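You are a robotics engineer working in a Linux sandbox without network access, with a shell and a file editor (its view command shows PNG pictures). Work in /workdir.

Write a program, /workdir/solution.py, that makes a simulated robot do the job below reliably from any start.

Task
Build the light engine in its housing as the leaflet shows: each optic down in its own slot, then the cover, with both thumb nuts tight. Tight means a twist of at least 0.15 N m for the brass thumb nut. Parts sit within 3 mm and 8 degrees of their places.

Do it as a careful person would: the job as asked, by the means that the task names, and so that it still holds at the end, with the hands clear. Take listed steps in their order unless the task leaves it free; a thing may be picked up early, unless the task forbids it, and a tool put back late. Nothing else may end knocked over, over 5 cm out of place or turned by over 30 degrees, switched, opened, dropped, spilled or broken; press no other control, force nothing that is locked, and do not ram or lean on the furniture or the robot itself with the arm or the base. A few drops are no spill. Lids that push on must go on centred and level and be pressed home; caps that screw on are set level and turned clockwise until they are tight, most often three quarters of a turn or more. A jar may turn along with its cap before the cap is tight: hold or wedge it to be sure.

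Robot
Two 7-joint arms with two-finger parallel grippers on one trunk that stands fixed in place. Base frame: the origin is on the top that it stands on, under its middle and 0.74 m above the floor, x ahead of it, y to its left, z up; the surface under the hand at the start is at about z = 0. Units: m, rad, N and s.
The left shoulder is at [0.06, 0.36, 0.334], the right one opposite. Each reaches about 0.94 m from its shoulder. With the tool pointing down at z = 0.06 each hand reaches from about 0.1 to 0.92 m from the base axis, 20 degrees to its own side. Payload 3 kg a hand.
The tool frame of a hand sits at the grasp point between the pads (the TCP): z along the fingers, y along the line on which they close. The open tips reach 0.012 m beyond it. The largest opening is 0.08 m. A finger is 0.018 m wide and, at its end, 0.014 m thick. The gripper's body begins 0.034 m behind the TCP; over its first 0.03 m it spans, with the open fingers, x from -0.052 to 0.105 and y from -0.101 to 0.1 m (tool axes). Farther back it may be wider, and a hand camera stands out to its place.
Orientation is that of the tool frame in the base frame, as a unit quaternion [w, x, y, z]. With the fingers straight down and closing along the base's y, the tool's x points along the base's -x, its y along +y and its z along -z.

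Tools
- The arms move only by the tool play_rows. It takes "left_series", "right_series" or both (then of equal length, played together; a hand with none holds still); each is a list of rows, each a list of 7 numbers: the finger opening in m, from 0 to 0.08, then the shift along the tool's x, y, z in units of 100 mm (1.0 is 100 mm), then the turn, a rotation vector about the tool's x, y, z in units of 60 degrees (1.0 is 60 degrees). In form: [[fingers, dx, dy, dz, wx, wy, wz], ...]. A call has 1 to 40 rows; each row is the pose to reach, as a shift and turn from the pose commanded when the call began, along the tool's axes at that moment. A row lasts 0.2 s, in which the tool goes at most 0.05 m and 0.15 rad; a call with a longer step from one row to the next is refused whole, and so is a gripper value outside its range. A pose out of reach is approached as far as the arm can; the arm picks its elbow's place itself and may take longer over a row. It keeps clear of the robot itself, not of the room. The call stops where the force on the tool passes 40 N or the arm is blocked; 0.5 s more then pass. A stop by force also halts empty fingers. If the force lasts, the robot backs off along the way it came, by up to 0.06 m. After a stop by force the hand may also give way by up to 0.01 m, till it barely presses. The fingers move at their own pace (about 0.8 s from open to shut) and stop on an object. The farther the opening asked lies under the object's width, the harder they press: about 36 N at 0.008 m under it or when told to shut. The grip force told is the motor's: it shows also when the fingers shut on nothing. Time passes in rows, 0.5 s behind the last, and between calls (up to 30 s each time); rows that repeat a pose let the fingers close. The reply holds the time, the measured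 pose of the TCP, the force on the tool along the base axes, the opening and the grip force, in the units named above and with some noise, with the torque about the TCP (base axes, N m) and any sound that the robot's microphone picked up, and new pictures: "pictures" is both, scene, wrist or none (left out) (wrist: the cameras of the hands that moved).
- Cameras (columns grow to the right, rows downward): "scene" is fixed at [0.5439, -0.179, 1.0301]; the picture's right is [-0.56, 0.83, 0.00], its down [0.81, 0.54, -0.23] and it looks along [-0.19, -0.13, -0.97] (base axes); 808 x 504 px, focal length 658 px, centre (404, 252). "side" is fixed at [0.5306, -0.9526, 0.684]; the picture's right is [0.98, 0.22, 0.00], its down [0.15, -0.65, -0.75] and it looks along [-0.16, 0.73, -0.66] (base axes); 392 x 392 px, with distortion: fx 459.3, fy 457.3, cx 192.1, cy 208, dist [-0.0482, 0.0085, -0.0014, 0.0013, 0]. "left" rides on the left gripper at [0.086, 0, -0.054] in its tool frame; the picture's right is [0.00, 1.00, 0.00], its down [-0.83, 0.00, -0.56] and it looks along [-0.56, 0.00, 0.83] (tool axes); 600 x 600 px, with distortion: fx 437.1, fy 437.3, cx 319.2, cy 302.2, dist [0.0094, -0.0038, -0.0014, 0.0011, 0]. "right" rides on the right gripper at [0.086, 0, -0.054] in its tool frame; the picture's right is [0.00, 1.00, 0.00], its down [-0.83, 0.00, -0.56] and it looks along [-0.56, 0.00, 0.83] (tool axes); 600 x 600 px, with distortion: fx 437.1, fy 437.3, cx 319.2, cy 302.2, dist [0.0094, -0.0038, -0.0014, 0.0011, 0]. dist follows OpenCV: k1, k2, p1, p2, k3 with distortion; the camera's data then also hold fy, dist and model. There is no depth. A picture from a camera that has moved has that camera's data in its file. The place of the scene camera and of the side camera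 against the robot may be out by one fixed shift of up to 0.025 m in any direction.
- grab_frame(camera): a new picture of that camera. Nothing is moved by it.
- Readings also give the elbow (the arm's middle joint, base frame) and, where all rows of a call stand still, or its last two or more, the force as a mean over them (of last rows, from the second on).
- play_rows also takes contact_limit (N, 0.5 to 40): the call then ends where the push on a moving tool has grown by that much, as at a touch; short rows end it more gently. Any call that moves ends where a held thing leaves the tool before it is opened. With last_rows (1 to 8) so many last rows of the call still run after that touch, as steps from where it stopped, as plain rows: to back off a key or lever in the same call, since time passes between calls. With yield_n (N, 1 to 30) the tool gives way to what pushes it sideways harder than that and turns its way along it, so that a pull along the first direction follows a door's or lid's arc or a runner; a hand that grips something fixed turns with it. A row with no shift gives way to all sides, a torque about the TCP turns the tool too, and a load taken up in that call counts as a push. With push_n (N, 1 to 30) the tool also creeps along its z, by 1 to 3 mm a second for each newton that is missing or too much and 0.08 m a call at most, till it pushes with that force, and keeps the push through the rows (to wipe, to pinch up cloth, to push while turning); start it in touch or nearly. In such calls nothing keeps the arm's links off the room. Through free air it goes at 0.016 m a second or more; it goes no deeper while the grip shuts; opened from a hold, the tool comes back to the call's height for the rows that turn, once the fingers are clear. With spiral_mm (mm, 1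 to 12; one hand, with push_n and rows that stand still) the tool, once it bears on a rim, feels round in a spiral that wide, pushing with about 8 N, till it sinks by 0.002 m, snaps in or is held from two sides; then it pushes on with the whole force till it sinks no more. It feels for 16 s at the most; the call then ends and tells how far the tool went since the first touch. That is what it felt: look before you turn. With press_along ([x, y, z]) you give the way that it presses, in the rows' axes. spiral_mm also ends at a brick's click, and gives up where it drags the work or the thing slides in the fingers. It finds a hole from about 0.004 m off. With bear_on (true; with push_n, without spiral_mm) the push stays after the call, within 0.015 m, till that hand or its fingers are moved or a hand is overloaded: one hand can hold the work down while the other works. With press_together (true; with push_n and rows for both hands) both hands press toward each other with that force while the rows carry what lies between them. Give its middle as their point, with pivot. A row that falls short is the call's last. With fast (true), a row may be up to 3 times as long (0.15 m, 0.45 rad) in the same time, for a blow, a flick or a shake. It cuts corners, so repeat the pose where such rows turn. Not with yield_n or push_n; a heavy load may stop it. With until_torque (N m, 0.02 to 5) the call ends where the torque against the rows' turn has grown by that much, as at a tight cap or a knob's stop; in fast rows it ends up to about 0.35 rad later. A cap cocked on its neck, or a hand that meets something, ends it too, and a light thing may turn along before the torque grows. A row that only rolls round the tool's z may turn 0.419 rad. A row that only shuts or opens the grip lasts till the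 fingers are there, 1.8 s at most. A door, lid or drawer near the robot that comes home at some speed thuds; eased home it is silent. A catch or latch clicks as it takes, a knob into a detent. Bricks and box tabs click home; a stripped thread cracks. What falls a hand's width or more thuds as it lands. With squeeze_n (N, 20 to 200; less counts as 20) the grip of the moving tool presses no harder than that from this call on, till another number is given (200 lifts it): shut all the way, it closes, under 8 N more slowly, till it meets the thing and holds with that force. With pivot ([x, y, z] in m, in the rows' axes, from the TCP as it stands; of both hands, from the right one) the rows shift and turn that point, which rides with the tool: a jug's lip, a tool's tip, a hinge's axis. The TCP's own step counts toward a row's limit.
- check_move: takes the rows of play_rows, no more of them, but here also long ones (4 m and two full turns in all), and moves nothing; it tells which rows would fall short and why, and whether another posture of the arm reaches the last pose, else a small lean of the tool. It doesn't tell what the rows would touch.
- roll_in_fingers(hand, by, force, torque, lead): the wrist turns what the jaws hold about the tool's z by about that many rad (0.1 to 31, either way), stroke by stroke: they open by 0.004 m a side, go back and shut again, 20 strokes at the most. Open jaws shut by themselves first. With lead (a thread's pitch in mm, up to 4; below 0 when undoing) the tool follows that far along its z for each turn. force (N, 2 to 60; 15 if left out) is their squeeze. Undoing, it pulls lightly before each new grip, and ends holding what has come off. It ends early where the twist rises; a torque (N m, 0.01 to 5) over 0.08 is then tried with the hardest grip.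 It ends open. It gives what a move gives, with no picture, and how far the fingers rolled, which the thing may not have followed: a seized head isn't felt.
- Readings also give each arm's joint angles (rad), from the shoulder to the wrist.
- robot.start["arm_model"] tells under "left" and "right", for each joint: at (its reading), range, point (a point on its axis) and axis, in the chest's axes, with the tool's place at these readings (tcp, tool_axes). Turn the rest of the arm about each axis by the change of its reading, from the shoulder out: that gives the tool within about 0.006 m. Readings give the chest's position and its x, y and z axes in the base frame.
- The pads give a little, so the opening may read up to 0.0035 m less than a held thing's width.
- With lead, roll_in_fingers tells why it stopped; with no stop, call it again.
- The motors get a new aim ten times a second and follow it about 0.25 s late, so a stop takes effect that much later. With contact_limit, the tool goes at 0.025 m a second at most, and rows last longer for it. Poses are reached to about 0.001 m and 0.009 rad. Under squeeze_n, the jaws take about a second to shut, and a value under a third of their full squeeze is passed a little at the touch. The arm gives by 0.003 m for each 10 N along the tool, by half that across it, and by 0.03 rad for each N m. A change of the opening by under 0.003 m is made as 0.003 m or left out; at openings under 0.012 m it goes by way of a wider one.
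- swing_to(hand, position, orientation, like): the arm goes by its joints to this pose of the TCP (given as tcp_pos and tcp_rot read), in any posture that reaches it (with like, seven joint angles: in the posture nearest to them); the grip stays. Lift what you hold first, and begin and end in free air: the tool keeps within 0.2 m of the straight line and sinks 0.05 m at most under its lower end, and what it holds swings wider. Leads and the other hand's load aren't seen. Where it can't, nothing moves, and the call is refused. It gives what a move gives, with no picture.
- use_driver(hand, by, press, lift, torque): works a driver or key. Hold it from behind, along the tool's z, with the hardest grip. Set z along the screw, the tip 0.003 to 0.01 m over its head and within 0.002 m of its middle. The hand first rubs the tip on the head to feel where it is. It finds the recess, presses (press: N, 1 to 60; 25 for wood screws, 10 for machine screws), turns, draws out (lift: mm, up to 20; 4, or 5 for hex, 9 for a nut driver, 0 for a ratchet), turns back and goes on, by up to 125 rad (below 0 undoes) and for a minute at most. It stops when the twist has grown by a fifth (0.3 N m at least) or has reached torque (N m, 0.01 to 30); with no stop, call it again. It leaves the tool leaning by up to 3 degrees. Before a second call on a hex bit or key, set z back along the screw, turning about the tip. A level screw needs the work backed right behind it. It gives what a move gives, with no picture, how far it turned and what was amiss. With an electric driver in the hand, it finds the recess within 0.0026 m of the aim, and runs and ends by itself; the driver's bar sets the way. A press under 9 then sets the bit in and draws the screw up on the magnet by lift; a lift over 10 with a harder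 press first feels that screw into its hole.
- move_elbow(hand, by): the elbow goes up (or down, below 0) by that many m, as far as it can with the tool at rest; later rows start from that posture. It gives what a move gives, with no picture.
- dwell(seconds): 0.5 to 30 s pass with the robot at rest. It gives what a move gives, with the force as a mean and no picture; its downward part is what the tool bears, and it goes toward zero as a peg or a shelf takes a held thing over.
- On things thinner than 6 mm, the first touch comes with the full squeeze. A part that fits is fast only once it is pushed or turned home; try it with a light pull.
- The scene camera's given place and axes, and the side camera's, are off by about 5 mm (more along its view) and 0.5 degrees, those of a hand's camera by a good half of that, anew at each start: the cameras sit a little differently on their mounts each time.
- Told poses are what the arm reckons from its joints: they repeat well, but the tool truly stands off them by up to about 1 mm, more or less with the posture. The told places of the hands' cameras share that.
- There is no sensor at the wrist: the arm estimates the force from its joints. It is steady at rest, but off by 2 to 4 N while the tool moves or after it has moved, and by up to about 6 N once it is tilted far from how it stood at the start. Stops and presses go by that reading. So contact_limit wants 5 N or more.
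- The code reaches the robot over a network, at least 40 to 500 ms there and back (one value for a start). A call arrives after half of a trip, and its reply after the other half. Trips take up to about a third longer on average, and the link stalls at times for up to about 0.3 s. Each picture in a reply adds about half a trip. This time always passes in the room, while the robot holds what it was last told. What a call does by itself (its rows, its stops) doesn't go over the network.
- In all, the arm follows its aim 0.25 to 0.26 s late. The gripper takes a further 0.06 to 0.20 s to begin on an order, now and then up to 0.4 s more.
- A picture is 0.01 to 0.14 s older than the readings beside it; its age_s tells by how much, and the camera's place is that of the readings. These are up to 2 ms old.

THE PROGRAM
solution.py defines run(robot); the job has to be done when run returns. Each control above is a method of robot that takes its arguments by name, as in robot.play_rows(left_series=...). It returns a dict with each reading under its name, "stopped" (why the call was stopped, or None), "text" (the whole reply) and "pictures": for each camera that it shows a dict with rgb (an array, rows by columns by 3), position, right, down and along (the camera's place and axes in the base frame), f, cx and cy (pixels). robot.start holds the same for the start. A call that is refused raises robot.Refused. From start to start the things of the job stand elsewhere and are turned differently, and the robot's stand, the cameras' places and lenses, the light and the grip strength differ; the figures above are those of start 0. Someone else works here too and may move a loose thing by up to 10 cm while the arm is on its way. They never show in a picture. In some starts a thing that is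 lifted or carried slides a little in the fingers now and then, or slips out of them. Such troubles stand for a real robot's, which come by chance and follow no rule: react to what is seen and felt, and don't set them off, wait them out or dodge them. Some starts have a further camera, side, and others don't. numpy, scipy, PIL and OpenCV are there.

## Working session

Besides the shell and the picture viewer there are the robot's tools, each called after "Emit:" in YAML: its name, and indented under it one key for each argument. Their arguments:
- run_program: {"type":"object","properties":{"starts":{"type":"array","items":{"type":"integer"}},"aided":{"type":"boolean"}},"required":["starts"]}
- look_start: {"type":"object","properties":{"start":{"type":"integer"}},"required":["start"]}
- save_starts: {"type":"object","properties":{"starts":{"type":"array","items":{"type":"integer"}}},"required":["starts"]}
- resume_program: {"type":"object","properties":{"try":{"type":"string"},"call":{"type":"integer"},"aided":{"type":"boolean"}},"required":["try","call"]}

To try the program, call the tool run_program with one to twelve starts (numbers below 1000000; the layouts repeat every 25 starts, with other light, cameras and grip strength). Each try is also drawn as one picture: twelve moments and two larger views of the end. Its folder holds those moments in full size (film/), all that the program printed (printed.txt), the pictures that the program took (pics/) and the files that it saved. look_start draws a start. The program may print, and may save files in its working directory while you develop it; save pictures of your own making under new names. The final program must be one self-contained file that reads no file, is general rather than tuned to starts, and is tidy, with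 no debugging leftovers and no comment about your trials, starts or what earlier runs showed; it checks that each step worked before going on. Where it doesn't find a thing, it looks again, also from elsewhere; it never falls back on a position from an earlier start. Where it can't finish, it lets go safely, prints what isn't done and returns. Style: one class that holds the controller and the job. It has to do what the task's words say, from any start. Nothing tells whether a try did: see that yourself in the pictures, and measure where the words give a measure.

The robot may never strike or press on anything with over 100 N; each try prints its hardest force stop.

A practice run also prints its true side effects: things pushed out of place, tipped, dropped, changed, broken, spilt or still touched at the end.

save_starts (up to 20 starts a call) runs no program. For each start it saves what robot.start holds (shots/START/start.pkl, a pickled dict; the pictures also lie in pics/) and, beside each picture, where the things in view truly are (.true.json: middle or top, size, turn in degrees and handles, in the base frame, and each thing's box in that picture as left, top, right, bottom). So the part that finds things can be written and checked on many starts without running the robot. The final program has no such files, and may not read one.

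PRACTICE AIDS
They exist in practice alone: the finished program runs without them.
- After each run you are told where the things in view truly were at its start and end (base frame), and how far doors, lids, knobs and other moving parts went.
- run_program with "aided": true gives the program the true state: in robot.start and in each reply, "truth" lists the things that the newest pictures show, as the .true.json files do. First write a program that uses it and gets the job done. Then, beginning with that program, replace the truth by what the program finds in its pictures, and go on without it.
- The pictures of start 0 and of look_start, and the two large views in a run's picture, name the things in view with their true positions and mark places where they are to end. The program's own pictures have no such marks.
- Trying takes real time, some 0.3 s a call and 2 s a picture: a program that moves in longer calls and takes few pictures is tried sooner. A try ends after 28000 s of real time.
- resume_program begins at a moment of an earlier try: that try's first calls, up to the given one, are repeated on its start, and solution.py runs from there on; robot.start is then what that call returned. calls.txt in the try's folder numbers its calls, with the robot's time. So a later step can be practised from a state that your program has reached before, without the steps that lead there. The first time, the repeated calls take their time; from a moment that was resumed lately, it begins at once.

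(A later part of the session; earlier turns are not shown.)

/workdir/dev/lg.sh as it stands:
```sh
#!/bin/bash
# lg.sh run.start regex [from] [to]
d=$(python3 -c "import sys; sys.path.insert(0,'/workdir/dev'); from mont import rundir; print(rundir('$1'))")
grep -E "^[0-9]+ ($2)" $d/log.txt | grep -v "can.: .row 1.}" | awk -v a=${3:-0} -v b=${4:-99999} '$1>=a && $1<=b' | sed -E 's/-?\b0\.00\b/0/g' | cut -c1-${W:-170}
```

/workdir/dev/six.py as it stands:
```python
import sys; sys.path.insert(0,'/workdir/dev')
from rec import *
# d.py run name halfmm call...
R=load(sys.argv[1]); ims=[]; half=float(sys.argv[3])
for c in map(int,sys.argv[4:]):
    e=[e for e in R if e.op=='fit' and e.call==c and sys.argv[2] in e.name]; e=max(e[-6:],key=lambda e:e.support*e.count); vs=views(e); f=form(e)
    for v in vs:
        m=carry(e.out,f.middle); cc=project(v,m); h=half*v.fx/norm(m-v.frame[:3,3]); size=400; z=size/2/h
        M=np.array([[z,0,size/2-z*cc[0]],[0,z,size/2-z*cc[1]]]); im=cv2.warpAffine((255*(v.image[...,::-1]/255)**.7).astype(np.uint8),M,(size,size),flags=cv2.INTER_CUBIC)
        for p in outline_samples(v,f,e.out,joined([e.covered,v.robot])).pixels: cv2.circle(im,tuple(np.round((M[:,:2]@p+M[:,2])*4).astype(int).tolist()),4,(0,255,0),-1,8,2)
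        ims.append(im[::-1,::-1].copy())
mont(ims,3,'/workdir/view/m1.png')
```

```bash
cd /workdir && cat src/e_ctrl.py
```

```text
# ---------------------------------------------------------------- controller and job

TOUCH, SQUEEZE, TORQUE, STROKE = 9.0, 40.0, .27, 2.4
ATTEMPTS = 24
# Where along the housing a hand's camera aims to be calibrated, with its range, tilt and twist.
CALIBRATION_VIEWS = ((-50, 300, 10, -110), (30, 180, 0, -110), (-130, 200, 0, -70), (-20, 200, 34, -45),
                     (40, 180, 0, 0), (-140, 180, 0, 0), (-50, 280, 34, 45), (-130, 180, 0, 110),
                     (20, 220, 30, 110))


def without(items, ignored):
    return [item for item in items if all(item is not other for other in ignored)]


class LightEngineBuilder:
    """Keeps a map of the bench, drives the arms through it and does the leaflet's steps."""

    def __init__(self, robot):
        self.robot = robot
        self.arms = [self.new_arm(side) for side in ("left", "right")]
        self.main = self.active = None
        self.failures, self.beyond = [], []
        self.housing = self.new_thing("housing", HOUSING)
        self.rack = self.new_thing("rack", RACK)
        self.leaflet = self.new_thing("leaflet", LEAFLET)
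        self.parts = [self.new_thing(name, KINDS[name].shape, holder) for name, holder in HOLDERS]
        self.parts += [self.new_thing(name, KINDS[name].shape)
                       for name in ("cover", "objective", "prism", "nut", "nut")]
        self.things = [self.housing, self.leaflet, self.rack, *self.parts]
        self.note(robot.start)

    def new_arm(self, side):
        model = self.robot.start["arm_model"][side]
        x, y, _ = np.subtract(model["tcp"], model["point"][0])
        middle, sense = np.mean(model["range"][6]), np.sign(model["axis"][6][2])
        return Record(side=side, plain=unrolled(model["at"]), bearing=np.degrees(np.arctan2(y, x)),
                      gap=80.0, touched=False, load=None, held=None, width=0.0, by_wall=False,
                      error=np.eye(4), table=None, calibrated=False, housing=None,
                      shoulder=1000 * np.add(self.robot.start["chest position"], model["point"][0]),
                      wrist_middle=middle, wrist_sense=sense, twist=np.degrees(middle) * sense)

    @staticmethod
    def new_thing(name, form, holder=None):
        """pose is None while the thing is not found; place is set once it is built in."""
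        return Record(name=name, form=form, home=holder, holder=holder, pose=None, place=None,
                      exact=holder is not None, guesses=[])

    # -------- the map

    def clutter(self, *ignored):
        things = without(self.things, [*ignored, *(arm.load for arm in self.arms)])
        return joined(boxes_of(thing.form, thing.pose) for thing in things if thing.pose is not None)

    def body(self, *ignored):
        return joined([boxes_of(MAST, np.eye(4)),
                       *(boxes_of(ARM_BASE, shift(*arm.shoulder[:2])) for arm in self.arms),
                       *(arm_boxes(arm, arm.pose, 80, arm.elbow) for arm in without(self.arms, ignored))])

    def bounds(self):
        return joined([] if self.housing.pose is None else [boxes_of(OUT_OF_BOUNDS, self.housing.pose)])

    def room(self, arm, *ignored):
        """Gives a function that tells the least gap around the arm and its load at a pose."""
        lost = [boxes_of(thing.form, thing.guesses[0]) for thing in self.missing() if thing.guesses]
        things, body = joined([self.clutter(*ignored), self.bounds(), *lost]), self.body(arm, *ignored)

        def gap_at(pose, gap, load=None, held=None):
            frames, halves = boxes_of(hand_shape(gap), pose)
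            loads = [boxes_of(load.form, shift(z=-sag) @ pose @ held) for sag in (0, SLIDE) if load]
            hand = joined([(frames, halves), *loads])
            return min(clearance(joined([hand, link_boxes(arm, pose)]), things, 15),
                       clearance(hand, body, 18) - 3, lowest(hand[0][FINGER_BOXES:], hand[1][FINGER_BOXES:]))

        return gap_at

    # -------- moving

    def note(self, reply):
        for arm in self.arms:
            w, *xyz = reply[f"{arm.side}_tcp_rot"]
            arm.pose = shift(*1000 * np.array(reply[f"{arm.side}_tcp_pos"]))
            arm.pose[:3, :3] = Rotation.from_quat([*xyz, w]).as_matrix()
            arm.opening = 1000 * reply[f"{arm.side}_finger_gap"]
            arm.elbow = 1000 * np.array(reply[f"{arm.side}_elbow"])
            arm.joints = reply[f"{arm.side}_joint angles"]
            arm.force = np.array(reply[f"{arm.side}_wrist_force"])
        return reply

    @staticmethod
    def series(arm, poses):
        rows, spin = [], np.zeros(3)
        for pose in poses:
            step = step_of(inv(arm.pose) @ pose)
            spin = min(step[3:], step[3:] - 360 * unit(step[3:]), key=lambda same: norm(same - spin))
            rows.append(np.r_[arm.gap / 1000, step[:3] / 100, spin / 60].tolist())
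        return {f"{arm.side}_series": rows}

    def play(self, arm, poses, **options):
        """Runs through the poses and comes to rest; tells whether nothing stopped the arm."""
        for first in range(0, len(poses), 30):
            some = poses[first:first + 30]
            rows = between(arm.pose, some[0]) + some[1:] + some[-1:]
            stopped = self.note(self.robot.play_rows(**self.series(arm, rows), **options))["stopped"] or ""
            arm.touched = "as much as was asked" in stopped or "passed its limit" in stopped
            if arm.load and (arm.opening < max(arm.width - 3.5, 1) or "left the tool" in stopped):
                lost, arm.load = arm.load, None
                raise RuntimeError(f"the {lost.name} slipped out of the fingers")
            if "on something outside" in stopped:
                self.raise_elbow(arm)
            if stopped:
                return False
        return True

    def raise_elbow(self, arm):
        if norm(arm.elbow - posture(arm, arm.pose).elbow) > 60:
            log("elbow", arm.side, arm.joints, norm(arm.elbow - posture(arm, arm.pose).elbow), carry(inv(self.housing.pose), arm.elbow) if self.main else 0)  #DEV
            with suppress(self.robot.Refused):
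                self.note(self.robot.move_elbow(hand=arm.side, by=.2))
            log("raised", arm.joints, norm(arm.elbow - posture(arm, arm.pose).elbow), arm.opening)  #DEV

    def swing(self, arm, joints):
        """Changes an arm's posture to the one nearest to the joint angles; the tool ends where it is."""
        with suppress(self.robot.Refused):
            self.note(self.robot.swing_to(
                hand=arm.side, position=(arm.pose[:3, 3] / 1000).tolist(), like=joints,
                orientation=np.roll(Rotation.from_matrix(arm.pose[:3, :3]).as_quat(), 1).tolist()))

    def unroll(self, arm):
        """In free air, hands the roll of an upright upper arm over to the shoulder's first joint."""
        if abs(arm.joints[2]) > .5 and norm(arm.elbow - posture(arm, arm.pose).elbow) < 70:
            gap_at = self.room(arm)
            if all(gap_at(shift(z=-sag) @ arm.pose, 80, arm.load, arm.held) >= 15 for sag in (0, 30, 60)):
                log("unroll", arm.joints, polar(arm, arm.pose), _N.t); before = arm.pose  #DEV
                self.swing(arm, unrolled(arm.joints))
                log("unrolled", arm.joints, inv(before) @ arm.pose, _N.t, arm.opening)  #DEV

    def follow(self, arm, way):
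        """Runs along a way; an arm that may be by the wall goes in short stretches and keeps its elbow up."""
        if arm is self.main:
            return self.play(arm, way)
        while way:
            room = clearance((shift(*arm.elbow)[None], np.ones((1, 3))), self.bounds(), 200)
            rows = int(np.clip((room - 50) / 30, 1, 5))
            if not self.play(arm, way[:rows]):
                return False
            if self.main: _N.wall = max(getattr(_N, "wall", 0), carry(inv(self.housing.pose), arm.elbow)[1])  #DEV
            way = way[rows:]
            self.raise_elbow(arm)
            self.unroll(arm)
        return True

    def glide(self, arm, goal, pace=20.0, **options):
        return self.play(arm, between(arm.pose, goal, pace), **options)

    def set_gap(self, arm, gap, **options):
        arm.gap = float(np.clip(gap, 0, 80))
        self.play(arm, [arm.pose], **options)

    def close_gently(self, arm, width):
        """Narrows the fingers in small steps till they meet something; squeezes unless that jams the hand."""
        free = arm.force
        for gap in np.arange(width + 1.2, -3, -3.2):
            self.set_gap(arm, gap)
            log("closing", gap, arm.opening, arm.force - free)  #DEV
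            if arm.touched or norm(arm.force - free) > 2 * TOUCH:
                log("jam", gap, arm.opening, arm.force - free)  #DEV
                return False
            if arm.opening > arm.gap + 1:
                break
        self.set_gap(arm, 0, squeeze_n=SQUEEZE)
        return not arm.touched

    def in_reach(self, arm, *legs):
        """Asks the robot whether it can follow these lists of poses."""
        if not all(legs):
            return False
        every = sum(map(len, legs)) // (38 - len(legs)) + 1
        poses = [pose for leg in legs for pose in leg[::-every][::-1]]
        try:
            return "fall short" not in self.robot.check_move(**self.series(arm, poses))["text"]
        except self.robot.Refused:
            return False

    def way_to(self, arm, goal):
        gap_at = self.room(arm)
        return route(arm, arm.pose, goal, lambda pose: gap_at(pose, round(arm.opening), arm.load, arm.held))

    def travel(self, arm, goal):
        way = self.way_to(arm, goal)
        return self.in_reach(arm, way) and self.follow(arm, way) and distance(arm.pose, goal) < 8

    def unwind(self, arm):
        """Brings an arm whose elbow has wandered round back to its plain posture."""
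        if abs(arm.joints[2]) < 1 and norm(arm.elbow - posture(arm, arm.pose).elbow) < 130:
            return
        log("unwind", arm.joints, arm.elbow - posture(arm, arm.pose).elbow)  #DEV
        self.raise_elbow(arm)
        for _ in range(4):
            if self.travel(arm, from_polar(arm, (arm.bearing, 420, 380, -arm.twist, 0, 0))):
                break
            eased = shift(z=60) @ arm.pose @ turn("z", .4 * wrist_turn(arm, arm.wrist_middle))
            if self.room(arm)(eased, 80) >= 10:
                self.glide(arm, eased, 5, contact_limit=2 * TOUCH)
            log("eased", arm.joints, arm.pose)  #DEV
        if arm.pose[2, 3] > 250:
            self.swing(arm, arm.plain)
        log("unwound", arm.joints)  #DEV

    def park(self, arm):
        """Takes an arm up and as far to its own side as the bounds allow."""
        gap_at = self.room(arm)
        for outward in range(60, -90, -10):
            bearing, radius = np.sign(arm.shoulder[1]) * outward, 460 if outward > 0 else 330
            goal = from_polar(arm, (bearing, radius, 560, -arm.twist, 0, 0))
            if gap_at(goal, 80) >= 15 and (distance(arm.pose, goal) < 8 or self.travel(arm, goal)):
                return

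    def take_over(self, arm):
        if self.active is not arm:
            self.active = arm
            self.park(self.other(arm))

    def other(self, arm):
        return self.arms[arm is self.arms[0]]

    # -------- seeing

    def view_of(self, picture, arm=None):
        told = shift(*1000 * np.array(picture["position"]))
        axes = np.transpose([picture["right"], picture["down"], picture["along"]])
        told[:3, :3] = Rotation.from_matrix(axes).as_matrix()
        view = Record(image=np.asarray(picture["rgb"], np.float32), told=told, frame=told,
                      fx=picture["f"], fy=picture.get("fy", picture["f"]), cx=picture["cx"], cy=picture["cy"],
                      dist=picture.get("dist", [0] * 5), robot=self.body(arm))
        view.mask = np.zeros(view.image.shape[:2], np.float32)
        if arm:
            frames, halves = boxes_of(hand_shape(round(arm.opening)), arm.pose)
            view.robot = joined([view.robot, (frames[:FINGER_BOXES], halves[:FINGER_BOXES])])
            view.frame = told @ arm.error
        view.table = table_colour(view, joined([view.robot, self.clutter(), self.bounds()]))
        if arm:
            arm.table = view.table = view.table if arm.table is None else arm.table
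        return view

    def look(self, arm):
        return self.view_of(self.robot.grab_frame(camera=arm.side)["pictures"][arm.side], arm)

    def view_poses(self, arm, target, range_, tilt=CAMERA_TILT, twist=None):
        """Free poses that look at a point, those nearest to the wished tilt and twist first."""
        twist = polar(arm, arm.pose)[3] if twist is None else twist
        gap_at, choices = self.room(arm), []
        for heading, lean in product(range(0, 360, 30), (0, -17, 17, -34)):
            pose = camera_pose(target, heading, tilt + lean, range_)
            safe = self.leaflet.pose is not None or pose[2, 3] > 290
            if safe and strain(arm, pose) < .5 and gap_at(pose, 80) >= 15:
                cost = abs(polar(arm, pose)[3] - twist) + 4 * abs(lean) + 100 * strain(arm, pose)
                choices.append((cost, pose))
        return [pose for _, pose in sorted(choices, key=lambda choice: choice[0])]

    def look_from(self, arm, poses):
        for pose in poses[:5]:
            self.take_over(arm)
            if self.travel(arm, pose):
                return self.look(arm)
        return None

    def look_at(self, arm, *wish):
        return self.look_from(arm, self.view_poses(arm, *wish))

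    def seek(self, view, thing, centre, radius):
        """Seeks a thing that stands on the bench; if the picture shows it, the map is updated."""
        form, covered, best = self.form_of(thing), self.clutter(thing, *self.riders(thing)), 0
        slack = (4, 4, 0, 0, 0, 3 if form.period else 0)
        guesses = detect(view, form, centre, radius, joined([covered, view.robot, self.bounds()]))
        for (likeness, pose), flip in product(guesses, (0, 180) if thing.name == "objective" else (0,)):
            if likeness > .4:
                found = fit([view], form, pose @ turn("z", flip), slack, covered)
                log("seek", thing.name, likeness, found.support, found.count, ps(found.pose))  #DEV
                if found.support > .55 and found.support + likeness > max(best, 1.3):
                    best = found.support + likeness
                    self.put(thing, found.pose)
        return best > 0

    def riders(self, thing):
        return [part for part in self.parts if thing is self.rack and part.holder is not None]

    def form_of(self, thing):
        loads = [piece for part in self.riders(thing) for piece in plate_solids(part.name, part.holder)]
        return shape(thing.form.solids + loads) if loads else thing.form

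    def put(self, thing, pose):
        thing.pose, thing.exact = pose, False
        for part in self.riders(thing):
            part.pose = None if pose is None else pose @ part.holder

    def missing(self):
        return [thing for thing in self.things if thing.pose is None and thing.holder is None]

    def search(self, near):
        """Looks over the bench, beginning near a point, until nothing is missing."""
        spots = carry(self.housing.pose, [(x, y, 0) for x in (-600, -340, -80, 180) for y in (-110, 190)])
        for spot in sorted(spots, key=lambda spot: norm(spot - near)):
            if not self.missing():
                return
            view = self.look_at(self.main, spot, 470) or self.look_at(self.other(self.main), spot, 470)
            for thing in self.missing() if view else ():
                self.seek(view, thing, spot, 300)

    def find_housing(self):
        for arm in self.arms:
            self.travel(arm, from_polar(arm, (polar(arm, arm.pose)[0], 330, 560, -arm.twist, 0, 0)))
        middle = np.array([350.0, 0, 0])
        for camera in ("scene", "side"):
            if camera in self.robot.start["pictures"]:
                view = self.view_of(self.robot.grab_frame(camera=camera)["pictures"][camera])
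                if self.seek(view, self.housing, middle, 600):
                    break
        else:
            if not any(self.seek(self.look(arm), self.housing, middle, 600) for arm in self.arms):
                raise RuntimeError("the housing is not to be seen")
        self.main = min(self.arms, key=lambda arm: norm(arm.shoulder - self.housing.pose[:3, 3]))
        self.other(self.main).by_wall = True
        middle = carry(self.housing.pose, HOUSING.middle)
        for twist in (None, -60, 60):
            view = self.look_at(self.main, middle, 470, CAMERA_TILT, twist)
            if view and self.seek(view, self.housing, middle, 120):
                self.park(self.other(self.main))
                return
        raise RuntimeError("the housing does not show from nearby")

    def find_leaflet(self):
        views = []
        for twist in (0, -60, 60):
            for spot in carry(self.housing.pose, [(-170, 170, 0), (130, 170, 0)]):
                views += filter(None, [self.look_at(self.main, spot, 470, 17, twist)])
            if views:
                guess = detect_leaflet(views, self.housing.pose)
                found = fit(views, LEAFLET, guess, (5, 5, 3, 0, 0, 1.5), self.clutter())
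                log("leaflet", len(views), found.support, found.count, inv(self.housing.pose) @ found.pose)  #DEV
                if found.support > .4:
                    self.leaflet.pose = found.pose
                    return
        raise RuntimeError("the leaflet is not to be seen")

    def calibrate(self, arm):
        """Finds how a hand's camera sits on its mount and where, by that arm's reckoning, the housing is."""
        if arm.calibrated:
            return
        doubt = np.array([3, 3, 4, .3, .3, .3, 30, 30, 1, .1, .1, 3])
        start, errors, matches = self.housing.pose, np.zeros(12), []

        def misses(guess):
            mount, pose = nudge(guess[:6]), start @ nudge(guess[6:])
            offsets = [(project(m.view, carry(pose, m.points), m.view.told @ mount) - m.pixels) * m.normals
                       for m in matches]
            return np.concatenate([guess / doubt, .5 * np.concatenate(offsets).sum(axis=1)])

        for x, range_, tilt, twist in CALIBRATION_VIEWS:
            view = self.look_at(arm, carry(start, (x, 50, FLOOR)), range_, tilt, twist)
            if not view:
                continue
            slack = (1, 1, 1, .3, .3, .3) if len(matches) > 3 else (3, 3, 3, .3, .3, .7)
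            found = fit([view], HOUSING, start @ nudge(errors[6:]), slack, self.clutter(self.housing))
            if found.support > .6:
                matches += found.matches
                errors = least_squares(misses, errors).x
                arm.error = nudge(errors[:6])
            log("cal", found.support, found.count, errors, 2 * np.std(misses(errors)))  #DEV
        if len(matches) < 3:
            raise RuntimeError("the housing does not show clearly from close by")
        arm.housing, arm.calibrated = start @ nudge(errors[6:]), True
```

```bash
cd /workdir && dev/lg.sh 54.83 "found|examined|takes|short|option|STEP|SETBACK" 880 975
```

```text
889 STEP nut
895 option right nut 18.31 [0 0 16.50 | 180.00 0 30.00] 22 [58, 464, 17, -69, 0, 0] [8, 423, 72, -8, 0, 0]
897 SETBACK the nut is not where it was
915 examined nut 6 0.85 232.72 [350.26 113.52 0.34 | 0.29 1.14 -44.43]
915 found nut slant 0 [-295.19 268.40 7.96]   
917 option right nut 12.08 [0 0 16.50 | -180.00 0 -150.00] 22 [58, 555, 17, -42, 0, 0] [8, 423, 72, -8, 0, 0]
930 SETBACK the nut slipped out of the fingers
948 examined nut 6 0.88 149.68 [538.84 -143.34 11.96 | 89.02 4.49 -0.19]
948 found nut slant 90 [25.39 214.95 10.33]   
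948 takes nut 0 0
948 takes nut 0.50 0
948 takes nut 0 0
948 takes nut 2.50 0
948 SETBACK no hand can get at the nut
966 examined nut 6 0.93 217.99 [538.92 -143.31 11.67 | -89.95 41.20 179.91]
966 found nut slant 90 [25.42 215.02 10.33]   
966 takes nut 0 0
966 takes nut 0.50 0
966 takes nut 0 0
966 takes nut 2.50 0
966 SETBACK no hand can get at the nut
```

```bash
cd /workdir && cat src/d_arm.py; sed -n 245,266p src/f_job.py
```

```text
# ---------------------------------------------------------------- arms

STAND_OFF, LIFT, SLIDE, PAD = 45.0, 34.0, 14.0, 9.0


def polar(arm, pose):
    """A tool pose as bearing and radius from the shoulder, height, wrist twist and lean."""
    x, y = pose[:2, 3] - arm.shoulder[:2]
    bearing = np.degrees(np.arctan2(y, x))
    local = turn("z", -bearing) @ pose @ DOWN
    lean = unit(np.array([-local[1, 2], local[0, 2], 0])) * slant(local)
    twist = (yaw_of(nudge([0, 0, 0, *-lean]) @ local) - arm.twist + 180) % 360 - 180
    return np.array([bearing, np.hypot(x, y), pose[2, 3], twist, *lean[:2]])


def from_polar(arm, place):
    bearing, radius, height, twist, *lean = place
    return (level(*arm.shoulder[:2], 0, bearing) @ nudge([radius, 0, height, *lean, 0])
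            @ turn("z", twist + arm.twist) @ DOWN)


def arc(arm, start, goal):
    """Poses between two polar places, two for each row of a move."""
    change = goal - start
    length = norm([np.radians(change[0]) * max(start[1], goal[1]), *change[1:3]])
    leaning = np.radians(norm(start[4:]) + norm(goal[4:]))
    spin = abs(change[0] + change[3]) + norm(change[4:]) + abs(change[0]) * leaning
    count = 2 * int(np.ceil(max(length / 44, spin / 8)))
    return [from_polar(arm, start + change * (index + 1) / count) for index in range(count)]


def posture(arm, pose):
    """Where wrist and elbow are for a tool pose, with the elbow up.

    The strain is 0 for a pose in easy reach and rises to 1 where a joint is at its end. For an
    arm by the wall it also rises where the elbow would swing out: folded up, or with the wrist
    about to flip.
    """
    axis = pose[:3, 2]
    top = pose[:3, 3] - 207 * axis
    ahead = forearm = unit((top - arm.shoulder) * (1, 1, 0))
    for _ in range(3):
        heading = forearm + .7 * ahead
        offset = unit(heading - (heading @ axis) * axis)
        wrist = top - 88 * offset
        stretch, along = norm(wrist - arm.shoulder), unit(wrist - arm.shoulder)
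        up = unit((0, 0, 1) - along[2] * along)
        run = min((327 ** 2 - 393 ** 2 + stretch ** 2) / (2 * stretch), 327)
        rise = np.sqrt(max(327 ** 2 - run ** 2, 0))
        dip = np.arctan2(rise, stretch - run) + np.radians(12)
        forearm = np.cos(dip) * along - np.sin(dip) * up
    bend = np.degrees(np.arctan2(forearm @ offset, forearm @ axis))
    across = unit(forearm - (forearm @ axis) * axis) if arm.by_wall else offset
    twist = np.degrees(np.arctan2(-across @ pose[:3, 1], -across @ pose[:3, 0]))
    flipped = np.cross(axis, offset) @ np.cross((0, 0, 1), ahead)
    folded = 236 + 550 * max(0, .63 + axis[2])
    strain = max(0, (folded - stretch) / 18, (stretch - 660) / 45, (-15 - bend) / 15, 2 * flipped,
                 (abs((twist - arm.twist + 180) % 360 - 180) - 125) / 30, 3 * (.8 - across @ offset),
                 arm.by_wall * (290 - min(stretch, norm(pose[:2, 3] - arm.shoulder[:2]))) / 18)
    return Record(wrist=wrist, elbow=arm.shoulder + run * along + rise * up, strain=strain)


def unrolled(joints):
    """Joint angles for much the same posture without a roll of the upper arm."""
    first, second, roll, *others = joints
    return [first + roll, float(second * np.cos(roll)), 0.0, *others]


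def wrist_turn(arm, joint):
    """The turn about the tool's z that brings an arm's last joint to an angle."""
    return np.degrees(arm.joints[6] - joint) * arm.wrist_sense


def strain(arm, *poses):
    return max(posture(arm, pose).strain for pose in poses)


def limb(start, end, radius):
    along = unit(end - start)
    across = unit(np.cross(along, (.01, .02, 1)))
    frame = shift(*(start + end) / 2)
    frame[:3, :3] = np.transpose([along, across, np.cross(along, across)])
    return frame[None], np.array([[norm(end - start) / 2 + .7 * radius, radius, radius]])


def link_boxes(arm, pose, elbow=None):
    """The links of an arm; unless it is given, the elbow is taken to be up."""
    joints = posture(arm, pose)
    elbow = joints.elbow if elbow is None else elbow
    return joined([limb(*carry(pose, [(0, 0, -165), (0, 0, -250)]), 65),
                   limb(joints.wrist, elbow, 75), limb(elbow, arm.shoulder, 75)])


def arm_boxes(arm, pose, gap, elbow):
    return joined([boxes_of(hand_shape(gap), pose), link_boxes(arm, pose, elbow)])


def effort(arm, tool, width, gap_at, leeway=0.0):
    """How awkward it is for an arm to take or leave something of a width at a pose."""
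    worst = strain(arm, tool, tool @ shift(z=-STAND_OFF), shift(z=LIFT) @ tool)
    if worst >= 1:
        return np.inf
    free = leeway + min(gap_at(tool @ shift(z=-back), width + 6) for back in (0, 20))
    return 20 * worst + 25 / free if free > .9 and leeway + gap_at(tool, width) > .4 else np.inf


def route(arm, start, goal, gap_at):
    """A free way that rises, swings round the shoulder and sinks to the goal.

    Low ways that rise and sink straight are tried first, then ever wider detours.
    """
    limits = [(end, gap_at(end) - 1) for end in (start, goal)]
    strained = max(1, strain(arm, start) + .2)

    def free(pose, margin):
        needed = min(gap + .2 * norm((pose - end)[:2, 3]) + .1 * angle(pose, end) for end, gap in limits)
        return strain(arm, pose) < strained and gap_at(pose) >= min(needed, margin)

    def passable(here, there, margin):
        poses = arc(arm, here, there)[::-1]
        return all(free(pose, margin) for first in (0, 2, 1, 3) for pose in poses[first::4])

    ends = np.array([polar(arm, start), polar(arm, goal)])
    dice, reached = np.random.default_rng(0), ([], [])
    for scatter, height in product(np.arange(0, 1.2, .1) ** .5, (0, 100, 125, 160, 220, 320, 440)):
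        margin = 10 - 5 * scatter
        tops = ends + scatter * (dice.standard_normal((2, 6)) * (9, 70, 0, 0, 0, 0)
                                 + dice.uniform(0, .5, (2, 6)) * (ends[::-1] - ends))
        tops[:, 2] = np.maximum(ends[:, 2], height)
        for side, top in enumerate(tops):
            if not passable(ends[side], top, margin):
                continue
            reached[side].append(top)
            for other in sorted(reached[1 - side][::-1], key=lambda place: abs(place[2] - top[2]))[:3]:
                if passable(top, other, margin):
                    stops = [ends[0], *((other, top) if side else (top, other)), ends[1]]
                    legs = [arc(arm, *pair) for pair in zip(stops, stops[1:])]
                    return [pose for leg in legs for pose in leg[1::2] + leg[-1:]] or [goal]
    return None


def around(pose, margin):
    """One-pose legs a little to each side of a pose."""
    return [[shift(*margin * np.array([x, y, -.5])) @ pose] for x, y in ((1, 0), (0, 1), (-1, 0), (0, -1))]


def camera_pose(target, heading, tilt, range_):
    """The tool pose that puts the target in the middle of the hand's picture."""
    return level(*target, heading) @ DOWN @ turn("y", tilt) @ inv(
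        shift(*carry(HAND_CAMERA, (0, 0, range_))))


def above_table(tool, gap):
    return slant(tool @ DOWN) < 66 and lowest(*boxes_of(hand_shape(gap), tool)) > .9


def clear_of(form, pose, tool, gap):
    """Tells whether the fingers can close on a shape without their tips dragging over it."""
    return clearance(boxes_of(hand_shape(gap + 2), tool @ shift(z=1.1)), boxes_of(form, pose)) > .85


@lru_cache(maxsize=None)
def firm_grips(name):
    """The tool poses, in an upright part's frame, that hold it well enough to build it in."""
    kind, grips = KINDS[name], []
    for hold, sign, tilt in product(kind.pinches, (1, -1), (0,) if name == "nut" else range(-30, 31, 15)):
        yaw = np.degrees(np.arctan2(-sign * hold.axis[0], sign * hold.axis[1]))
        for rise in range(5):
            tool = level(*hold.point, yaw) @ shift(z=rise) @ DOWN @ turn("y", tilt)
            if name == "nut" or clear_of(kind.shape, np.eye(4), tool, hold.width):
                cost = hold.cost + abs(tilt) / 2
                grips.append(Record(pose=tool, width=hold.width, least=hold.width, cost=cost))
                break
    return grips


def face_pairs(form, pose):
    """Opposite faces of a shape's solids that the pads can meet, squarely or held level."""
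    yaws = range(0, 1 if form.period else 90, 15)
    for yaw, (piece, core), axis in product(yaws, zip(form.solids, form.cores), range(3)):
        like = pose @ turn("z", yaw)
        frame, half = like @ piece.frame, core.copy()
        if axis < 2 and core[0] < piece.half[0]:
            half[axis], half[1 - axis] = piece.half[axis], .01
        normal = frame[:3, axis]
        if piece.outline == "plain" and piece.half.min() > 1.5 and half[axis] < 36 and abs(normal[2]) < .7:
            aslant = half[axis] > 8 and .06 < abs(normal[2]) < .42
            for closing in (normal, unit(normal * (1, 1, 0))) if aslant else (normal,):
                yield Record(pose=like, middle=frame[:3, 3], spans=(frame[:3, :3] * half).T,
                             axis=axis, closing=closing)


def bites(faces, tool, shifts):
    """For each shift of a tool pose, how far the lesser of the pads reaches onto its face."""
    pad, edges = tool[:3, [0, 2]].T * PAD, np.delete(faces.spans, faces.axis, axis=0)
    sides = np.vstack([pad, edges])
    ways = unit(np.cross(sides, faces.closing)).T
    reach = np.abs(sides @ ways).sum(axis=0) - np.abs(faces.spans[faces.axis] @ ways)
    return np.min(reach - np.abs((carry(tool, (0, 0, 12 - PAD)) + shifts - faces.middle) @ ways), axis=-1)


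def loose_grips(form, pose):
    """The tool poses, in a shape's frame, that catch enough of it as it lies to shift it."""
    grips, heights = [], np.arange(45, -10, -.25)
    for faces, tilt in product(face_pairs(form, pose), (0, 15, -15, 28, -28, 43, -43, 50, -50, 60, -60)):
        up = unit((0, 0, 1) - faces.closing * faces.closing[2])
        side, tool = np.cross(up, faces.closing), shift(*faces.middle)
        tool[:3, :3] = np.transpose([side, faces.closing, -up])
        tool = tool @ turn("y", tilt)
        least = 2 * norm(faces.spans[faces.axis])
        width = np.ceil(2 * np.abs(faces.spans @ faces.closing).sum() - .1)
        unease = slant(tool @ DOWN) / 2 + abs(width - least) + 5 * (least < 9)
        for offset in np.arange(-7, 8) * (5 if form.period else 2.5):
            shifts = offset * side + heights[:, None] * up
            reached = bites(faces, tool, shifts)
            for bite in (3.7, 6, 11):
                moved = shift(*shifts[np.argmax(reached >= bite)]) @ tool
                if reached.max() >= bite and clear_of(form, faces.pose, moved, width):
                    lever = norm((carry(moved, (0, 0, PAD)) - carry(pose, form.middle))[:2])
                    cost = (60 + 2 * lever) / bite + unease
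                    grips += [Record(pose=inv(pose) @ way, width=width, least=least, cost=cost)
                              for way in (moved, moved @ turn("z", 180)) if above_table(way, width + 6)]
    return sorted(grips, key=lambda grip: grip.cost)


def rough_grips(form, pose):
    """The tool poses, in a shape's frame, that close round whatever sticks up; it may turn in them."""
    points = np.concatenate([carry(frame, LATTICE * half) for frame, half in zip(*boxes_of(form, pose))])
    for yaw, tilt, offset in product(range(0, 360, 15), (0, 25, -25), range(-16, 17, 8)):
        tool = level(*carry(pose, form.middle), yaw) @ DOWN @ turn("y", tilt) @ shift(x=offset)
        slab = carry(inv(tool), points)
        slab = slab[np.abs(slab[:, 0]) < PAD + 1]
        for bite in (6, 10, 15) if len(slab) and np.ptp(slab[:, 0]) > PAD else ():
            caught = slab[slab[:, 2] < slab[:, 2].min() + bite + 1]
            low, high = caught[:, 1].min(), caught[:, 1].max()
            skew = caught[caught[:, 1] < low + 1].mean(axis=0) - caught[caught[:, 1] > high - 1].mean(axis=0)
            moved = tool @ shift(0, (low + high) / 2, slab[:, 2].min() + bite - 12)
            width = np.ceil(high - low + 2)
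            if width < 72 and above_table(moved, width + 6) and clear_of(form, pose, moved, width):
                yield Record(pose=inv(pose) @ moved, width=width, least=4,
                             cost=30 + 120 / bite + 2 * norm(skew[::2]) + abs(offset) + abs(tilt) / 2)


def likes_of(part, pose):
    """The poses in which a part looks the same as in the given one."""
    return [pose @ turn("z", yaw) for yaw in range(0, 360, part.form.period or 30)]


def sits_at(part, pose, place, leeway=0.0):
    """Tells whether a part in a pose is as good as at a place."""
    near = norm(carry(pose, part.form.middle) - carry(place, part.form.middle)) < part.form.doubt + leeway
    if not part.form.period:
        return near and slant(inv(place) @ pose) < 6
    return near and min(angle(pose, like) for like in likes_of(part, place)) < 6


    # -------- handling

    def gauge(self, plan):
        """Measures the cover from close above its holes, as they show too aslant from over its handle."""
        arm, part = plan.arm, plan.part
        views = [self.look_at(arm, hole, 170, 17) for hole in carry(part.pose, COVER_HOLES)]
        plan.way = self.way_to(arm, plan.way[-1])
        return fit(list(filter(None, views)), part.form, part.pose, (3, 3, 0, 0, 0, 1), self.clutter(part))

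    def approach(self, plan):
        """Goes to the part, makes sure that it is where the plan has it and measures it anew."""
        arm, part, expected = plan.arm, plan.part, plan.part.pose
        arm.gap = 80.0
        gauged = part.name == "cover" and self.gauge(plan)
        if not (plan.way and self.follow(arm, plan.way)):
            raise RuntimeError(f"the arm was stopped on its way to the {part.name}")
        view = self.look(arm)
        if part.holder is not None:
            self.sight_rack([view])
        if part.pose is not None:
            aside, about = (.4, .7) if part.exact else (3, 3)
            slack = (aside, aside, 0, 0, 0, about if part.form.period else 0)
```

```bash
cd /workdir && cat src/b_shapes.py; python3 dev/six.py 54.83 nut 110 948; ls view | head -30
```

```text
# ---------------------------------------------------------------- shapes

# Colours are ratios to the colour of the table.
BLACK, DARK, GREY, WHITE = (.22, .22, .22), (.4, .4, .4), (.85, .87, .85), (1.45, 1.45, 1.45)
SILVER, GLASS, CYAN = (1.3, 1.32, 1.28), (1.2, 1.3, 1.3), (1.25, 1.38, 1.4)
BEIGE, BRASS = (1.2, 1.15, 1.05), (1.65, 1.3, .48)
RED, GREEN, BLUE = (1.25, .28, .28), (.28, .8, .36), (.25, .45, .95)
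ORANGE, PINK = (1.1, .5, .25), (1.4, .65, .9)
YELLOW, PURPLE = (1.4, 1.15, .25), (.65, .35, 1.0)


def bold(colour):
    return np.ptp(colour) > .3


def solid(frame, half, points, colour, outline):
    """outline tells what shows of the solid's outline: None, all of it ("plain"),
    its long "sides", or the long sides of "bright" paint on a darker ground.
    """
    return Record(frame=frame, half=np.array(half, float), points=carry(frame, points),
                  colour=colour, outline=outline, round=len(points) > 24)


def block(xs, ys, zs, colour=GREY, outline=None, bevel=0.0, at=np.eye(4)):
    low, high = np.sort([xs, ys, zs]).T
    half = (high - low) / 2
    points = np.concatenate([CORNERS * (half - bevel * (1 - axis)) for axis in np.eye(3)])
    return solid(at @ shift(*(low + half)), half, np.unique(points, axis=0), colour, outline)


def drum(radius, zs, colour=GREY, outline=None, at=np.eye(4)):
    half = (zs[1] - zs[0]) / 2
    points = [(radius * np.cos(a), radius * np.sin(a), z)
              for a in np.radians(np.arange(0, 360, 10)) for z in (-half, half)]
    return solid(at @ shift(z=zs[0] + half), (radius, radius, half), points, colour, outline)


def column(radius, zs, at=np.eye(4)):
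    """An eight-sided stand-in for a round obstacle."""
    return [block(span(2 * radius), span(.83 * radius), zs, at=at @ turn("z", yaw))
            for yaw in (0, 45, 90, 135)]


def span(size):
    return -size / 2, size / 2


def shape(solids, period=360):
    """period is the turn about z after which the shape looks the same; 0 if it is round.

    A long shape is looked at from farther off, which leaves more doubt about its place.
    """
    points = np.concatenate([s.points for s in solids])
    tint = max((s.colour for s in solids if s.outline == "plain"), key=np.ptp, default=GREY)
    return Record(solids=solids, period=period, points=points, tint=tint, bold=bold(tint),
                  middle=(points.min(axis=0) + points.max(axis=0)) / 2, doubt=max(2.5, np.ptp(points) / 75),
                  frames=np.array([s.frame for s in solids]),
                  halves=np.array([s.half for s in solids]),
                  cores=np.array([s.half * ((.7, .7, 1) if s.round else 1) for s in solids]))


# Flat optics: width, thickness and colour.
PLATES = {
    "red panel": (28, 6, RED), "green panel": (28, 6, GREEN), "blue panel": (28, 6, BLUE),
    "mirror": (42, 5, SILVER), "relay lens": (28, 6, ORANGE),
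    "pink splitter": (42, 5, PINK), "yellow splitter": (42, 5, YELLOW),
    "lens array": (36, 6, GLASS), "ultraviolet filter": (36, 5, PURPLE),
    "condenser": (36, 8, BLACK), "converter": (36, 8, BRASS),
}
FLOOR, GUIDE_TOP, POST_TOP, STUD_TOP = 12.0, 27.0, 50.5, 63.0
COVER_THICKNESS = 4.0
COVER_HOLES = [(x, 0, COVER_THICKNESS) for x in (-149, 149)]
SURFACES = (0, COVER_THICKNESS, 8, FLOOR, GUIDE_TOP, POST_TOP + COVER_THICKNESS)
# A nut meets its thread at this height over the cover; it is held at NUT_PINCH over its foot.
THREAD_HEIGHT, THREAD_PITCH, NUT_PINCH = 4.8, .8, 16.5

# The leaflet's steps in order, each with its place in the housing. The housing's
# origin lies under the prism; x runs away from the lamp, y away from the objective.
STEPS = [
    ("prism", level(0, 0, FLOOR)),
    ("red panel", level(24, 0, FLOOR, 90)),
    ("green panel", level(0, 24, FLOOR)),
    ("blue panel", level(-24, 0, FLOOR, 90)),
    ("mirror", level(-53, 0, FLOOR, -45)),
    ("mirror", level(53, 0, FLOOR, 45)),
    ("mirror", level(53, 68, FLOOR, -45)),
    ("relay lens", level(53, 34, FLOOR)),
    ("pink splitter", level(0, 68, FLOOR, -45)),
    ("yellow splitter", level(-53, 68, FLOOR, -45)),
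    ("lens array", level(-170, 68, FLOOR, 90)),
    ("lens array", level(-146, 68, FLOOR, 90)),
    ("ultraviolet filter", level(-194, 68, FLOOR, 90)),
    ("condenser", level(-96, 68, FLOOR, 90)),
    ("converter", level(-122, 68, FLOOR, 90)),
    ("objective", level(0, -53, FLOOR)),
    ("cover", level(-62, 68, POST_TOP)),
    ("nut", level(-211, 68, POST_TOP + COVER_THICKNESS)),
    ("nut", level(87, 68, POST_TOP + COVER_THICKNESS)),
]
OPTICS = 16

# The rack has a holder made to measure for each flat optic.
RACK_ROWS = {
    -33: ("mirror", "green panel", "lens array", "pink splitter", "relay lens",
          "ultraviolet filter", "mirror"),
    33: ("condenser", "red panel", "yellow splitter", "lens array", "blue panel",
         "mirror", "converter"),
}
HOLDERS = [(name, level(x, 32 * (index - 3), 8))
           for x, row in RACK_ROWS.items() for index, name in enumerate(row)]


def guides(width, thickness, height, at, colour):
    return [block((side * (width / 2 - 3.7), side * (width / 2 + 3.3)), span(thickness + 6.6),
                  (0, height), colour, at=at) for side in (-1, 1)]


def plate_solids(name, at=np.eye(4)):
    width, thickness, colour = PLATES[name]
    if "panel" in name:
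        windows = [block(span(19), (y, y), (11, 26), WHITE, "sides", at=at) for y in span(thickness + .2)]
        return [block(span(width), span(thickness), (0, 37), WHITE, "plain", 1.3, at),
                block(span(18), span(4.6), (35, 51), colour, "plain", 1, at), *windows]
    # A mirror's narrow sides show their surroundings; the rims of its faces stand out better.
    rims = [block(span(width - 1.2), (y, y), (.6, 37.4), colour, "plain", at=at)
            for y in span(thickness + .2) if name == "mirror"]
    return [block(span(width), span(thickness), (0, 38), colour, "plain", .8, at), *rims]


def housing_shape():
    solids = [block((-232, 109), (37, 99), (0, 8), WHITE, bevel=1.2),
              block((-82, 82), (-75, 37), (0, 8), WHITE, bevel=1.2),
              block((-219, 96), (41, 95), (8, FLOOR), DARK),
              block((-79, 79), (-33, 41), (8, FLOOR), DARK),
              block((-26, 26), (-75, -33), (8, FLOOR), DARK, "plain", .5)]
    walls = [((-219, 96), (92, 95)), ((-219, -76), (41, 44)), ((76, 96), (41, 44)),
             ((-79, -76), (-33, 41)), ((76, 79), (-33, 41)),
             ((-79, -27), (-33, -30)), ((27, 79), (-33, -30))]
    solids += [block(xs, ys, (FLOOR, 22), BLACK) for xs, ys in walls]
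    beams = [((-189, -176), (67, 69), WHITE), ((-164, -152), (67, 69), WHITE),
             ((-140, -129), (67, 69), WHITE), ((-115, -103), (67, 69), WHITE),
             ((-89, -62), (67, 69), WHITE), ((-44, -9), (67, 69), YELLOW),
             ((9, 44), (67, 69), RED), ((-54, -52), (9, 59), BLUE), ((-1, 1), (30, 59), GREEN),
             ((52, 54), (9, 28), RED), ((52, 54), (40, 59), RED),
             ((-44, -30), (-1, 1), BLUE), ((30, 44), (-1, 1), RED)]
    solids += [block(xs, ys, (FLOOR + .1, FLOOR + .1), colour, "bright") for xs, ys, colour in beams]
    for name, place in STEPS:
        if name in PLATES:
            width, thickness, colour = PLATES[name]
            solids += guides(width, thickness, GUIDE_TOP - FLOOR, place, DARK)
            if colour is not BLACK:
                solids.append(block(span(width), span(thickness + 3), (.2, .2), colour, "bright", at=place))
        elif name == "nut":
            foot = shift(*place[:2, 3])
            solids += [drum(6.5, (FLOOR, POST_TOP), DARK, at=foot),
                       drum(2.5, (POST_TOP, STUD_TOP), SILVER, at=foot)]
    solids += guides(44, 5, 12, level(0, -25, FLOOR), DARK)
    solids += [block((8.3, 16.3), (8.3, 16.3), (FLOOR, 19), DARK, at=turn("z", yaw))
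               for yaw in (0, 90, 180, 270)]
    return shape(solids)


def rack_shape():
    solids = [block(span(128), span(224), (0, 8), BEIGE, "plain", 1.2)]
    for name, place in HOLDERS:
        solids += guides(*PLATES[name][:2], 9, place, BEIGE)
    return shape(solids)


@lru_cache(maxsize=256)
def hand_shape(gap):
    """The gripper in the tool frame: the fingers first, then its body and camera."""
    fingers = [block(span(width), (side * (gap / 2 + inner), side * (gap / 2 + outer)), zs)
               for side in (-1, 1)
               for width, inner, outer, zs in ((18, 0, 14.5, (-7, 12)), (19, 8, 20, (-15, -7)),
                                               (21, 10, 25, (-24, -15)), (21, 10, 27, (-36, -24)))]
    body = [block(span(42), span(202), (-50, -34)), block(span(50), span(206), (-125, -50)),
            block((-52, 0), span(38), (-88, -42)),
            block((-16, 16), span(34), (-24, 3), at=HAND_CAMERA),
            block((20, 92), span(14), (-100, -68))]
    return Record(frames=np.array([s.frame for s in fingers + body]),
                  halves=np.array([s.half for s in fingers + body]))


FINGER_BOXES = 8
CAMERA_TILT = 34.0
HAND_CAMERA = shift(86, 0, -54) @ turn("y", -CAMERA_TILT)
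HOUSING, RACK = housing_shape(), rack_shape()
EASEL = shift(z=6) @ turn("x", 57)
LEAFLET = shape([block(span(420), (0, 297), (-2, 0), outline="plain", at=EASEL)])
MAST = shape(column(50, (0, 50)) + column(46, (50, 88))
             + [block((-112, 76), span(58), (88, 110)),
                block(span(36), span(36), (0, 900), at=shift(z=105) @ turn("y", -13))])
OUT_OF_BOUNDS = shape([block(span(4000), (460, 900), (0, 1500))])
ARM_BASE = shape(column(76, (0, 60)) + column(68, (60, 240)) + column(120, (240, 400))
                 + [block((-155, 0), span(190), (0, 80)), block((0, 35), span(196), (0, 18))])


def pinch(point, axis, width, cost=0.0):
    """A firm hold on an upright part: the pads meet at the point, closing along the axis."""
    return Record(point=np.array(point, float), axis=np.array(axis, float), width=width, cost=cost)


def part_kinds():
    """For each kind of part its shape, its pinches and how deep it sinks into its place."""
    across, through = (1, 0, 0), (0, 1, 0)
    kinds = {}
    for name, (width, thickness, _) in PLATES.items():
        height, thickness = (50, 4.4) if "panel" in name else (30, thickness)
        pinches = [pinch((0, y, 29), across, width, abs(y)) for y in (0, -3, 3)]
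        pinches += [pinch((x, 0, height), through, thickness, 12 + abs(x)) for x in (0, -3, 3)]
        kinds[name] = Record(shape=shape(plate_solids(name), 180), pinches=pinches, depth=15)
    cross = [block(span(33), span(1), (34.1, 34.1), PINK, "sides", at=turn("z", yaw)) for yaw in (45, 135)]
    kinds["prism"] = Record(
        shape=shape([block(span(26), span(26), (0, 34), CYAN, "plain", .8), *cross], 90),
        pinches=[pinch((0, 0, 26), axis, 26) for axis in (across, through)], depth=7)
    barrel = shift(z=20) @ turn("x", -90)
    kinds["objective"] = Record(
        shape=shape([block(span(44), (25.5, 30.5), (0, 40), GREY, "plain", .8),
                     drum(13.25, (8.7, 25.5), BLACK, "sides", barrel),
                     drum(15, (-9, 8.7), BLACK, "sides", barrel),
                     drum(16, (-5.8, -4.2), SILVER, "plain", barrel),
                     drum(16.75, (-30, -9), DARK, "plain", barrel),
                     block(span(20), (-18, -10), (0, 7), BLACK, "plain", .8)]),
        pinches=[pinch((0, -15, 22), across, 33.5), pinch((0, 28, 32), across, 44, 10)], depth=12)
    ribs = [block(span(260), (side * 17, side * 19), (COVER_THICKNESS, 6.5), DARK) for side in (-1, 1)]
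    kinds["cover"] = Record(
        shape=shape([block(span(316), span(46), (0, COVER_THICKNESS), DARK, "plain"),
                     block(span(70), span(10), (COVER_THICKNESS, 18), DARK, "plain", 1.5), *ribs], 180),
        pinches=[pinch((x, 0, 19.5), through, 10, abs(x) / 2) for x in (0, -13, 13, -26, 26)], depth=12.5)
    turned = [drum(radius, zs, BRASS, "plain")
              for radius, *zs in ((7.2, 0, 2.2), (5.4, 2.2, 6), (11.1, 6, 16), (11.1, 16, 16.1))]
    kinds["nut"] = Record(
        shape=shape([*turned, *(drum(2.3, zs, BLACK, "plain") for zs in ((16.1, 16.2), (-.1, 0)))], 0),
        pinches=[pinch((0, 0, NUT_PINCH), turn("z", yaw)[:3, 0], 22) for yaw in range(0, 180, 30)], depth=3.7)
    return kinds


KINDS = part_kinds()
# Two lines across the top of the objective's ribbed ring: opposite its foot, and beside that.
RIB_LINES = [[(x, y, 20 + np.sqrt(16.75 ** 2 - x ** 2)) for x in np.arange(-6, 6.1, .5)] for y in (-14.5, -22)]

m1.png
m2.png
```

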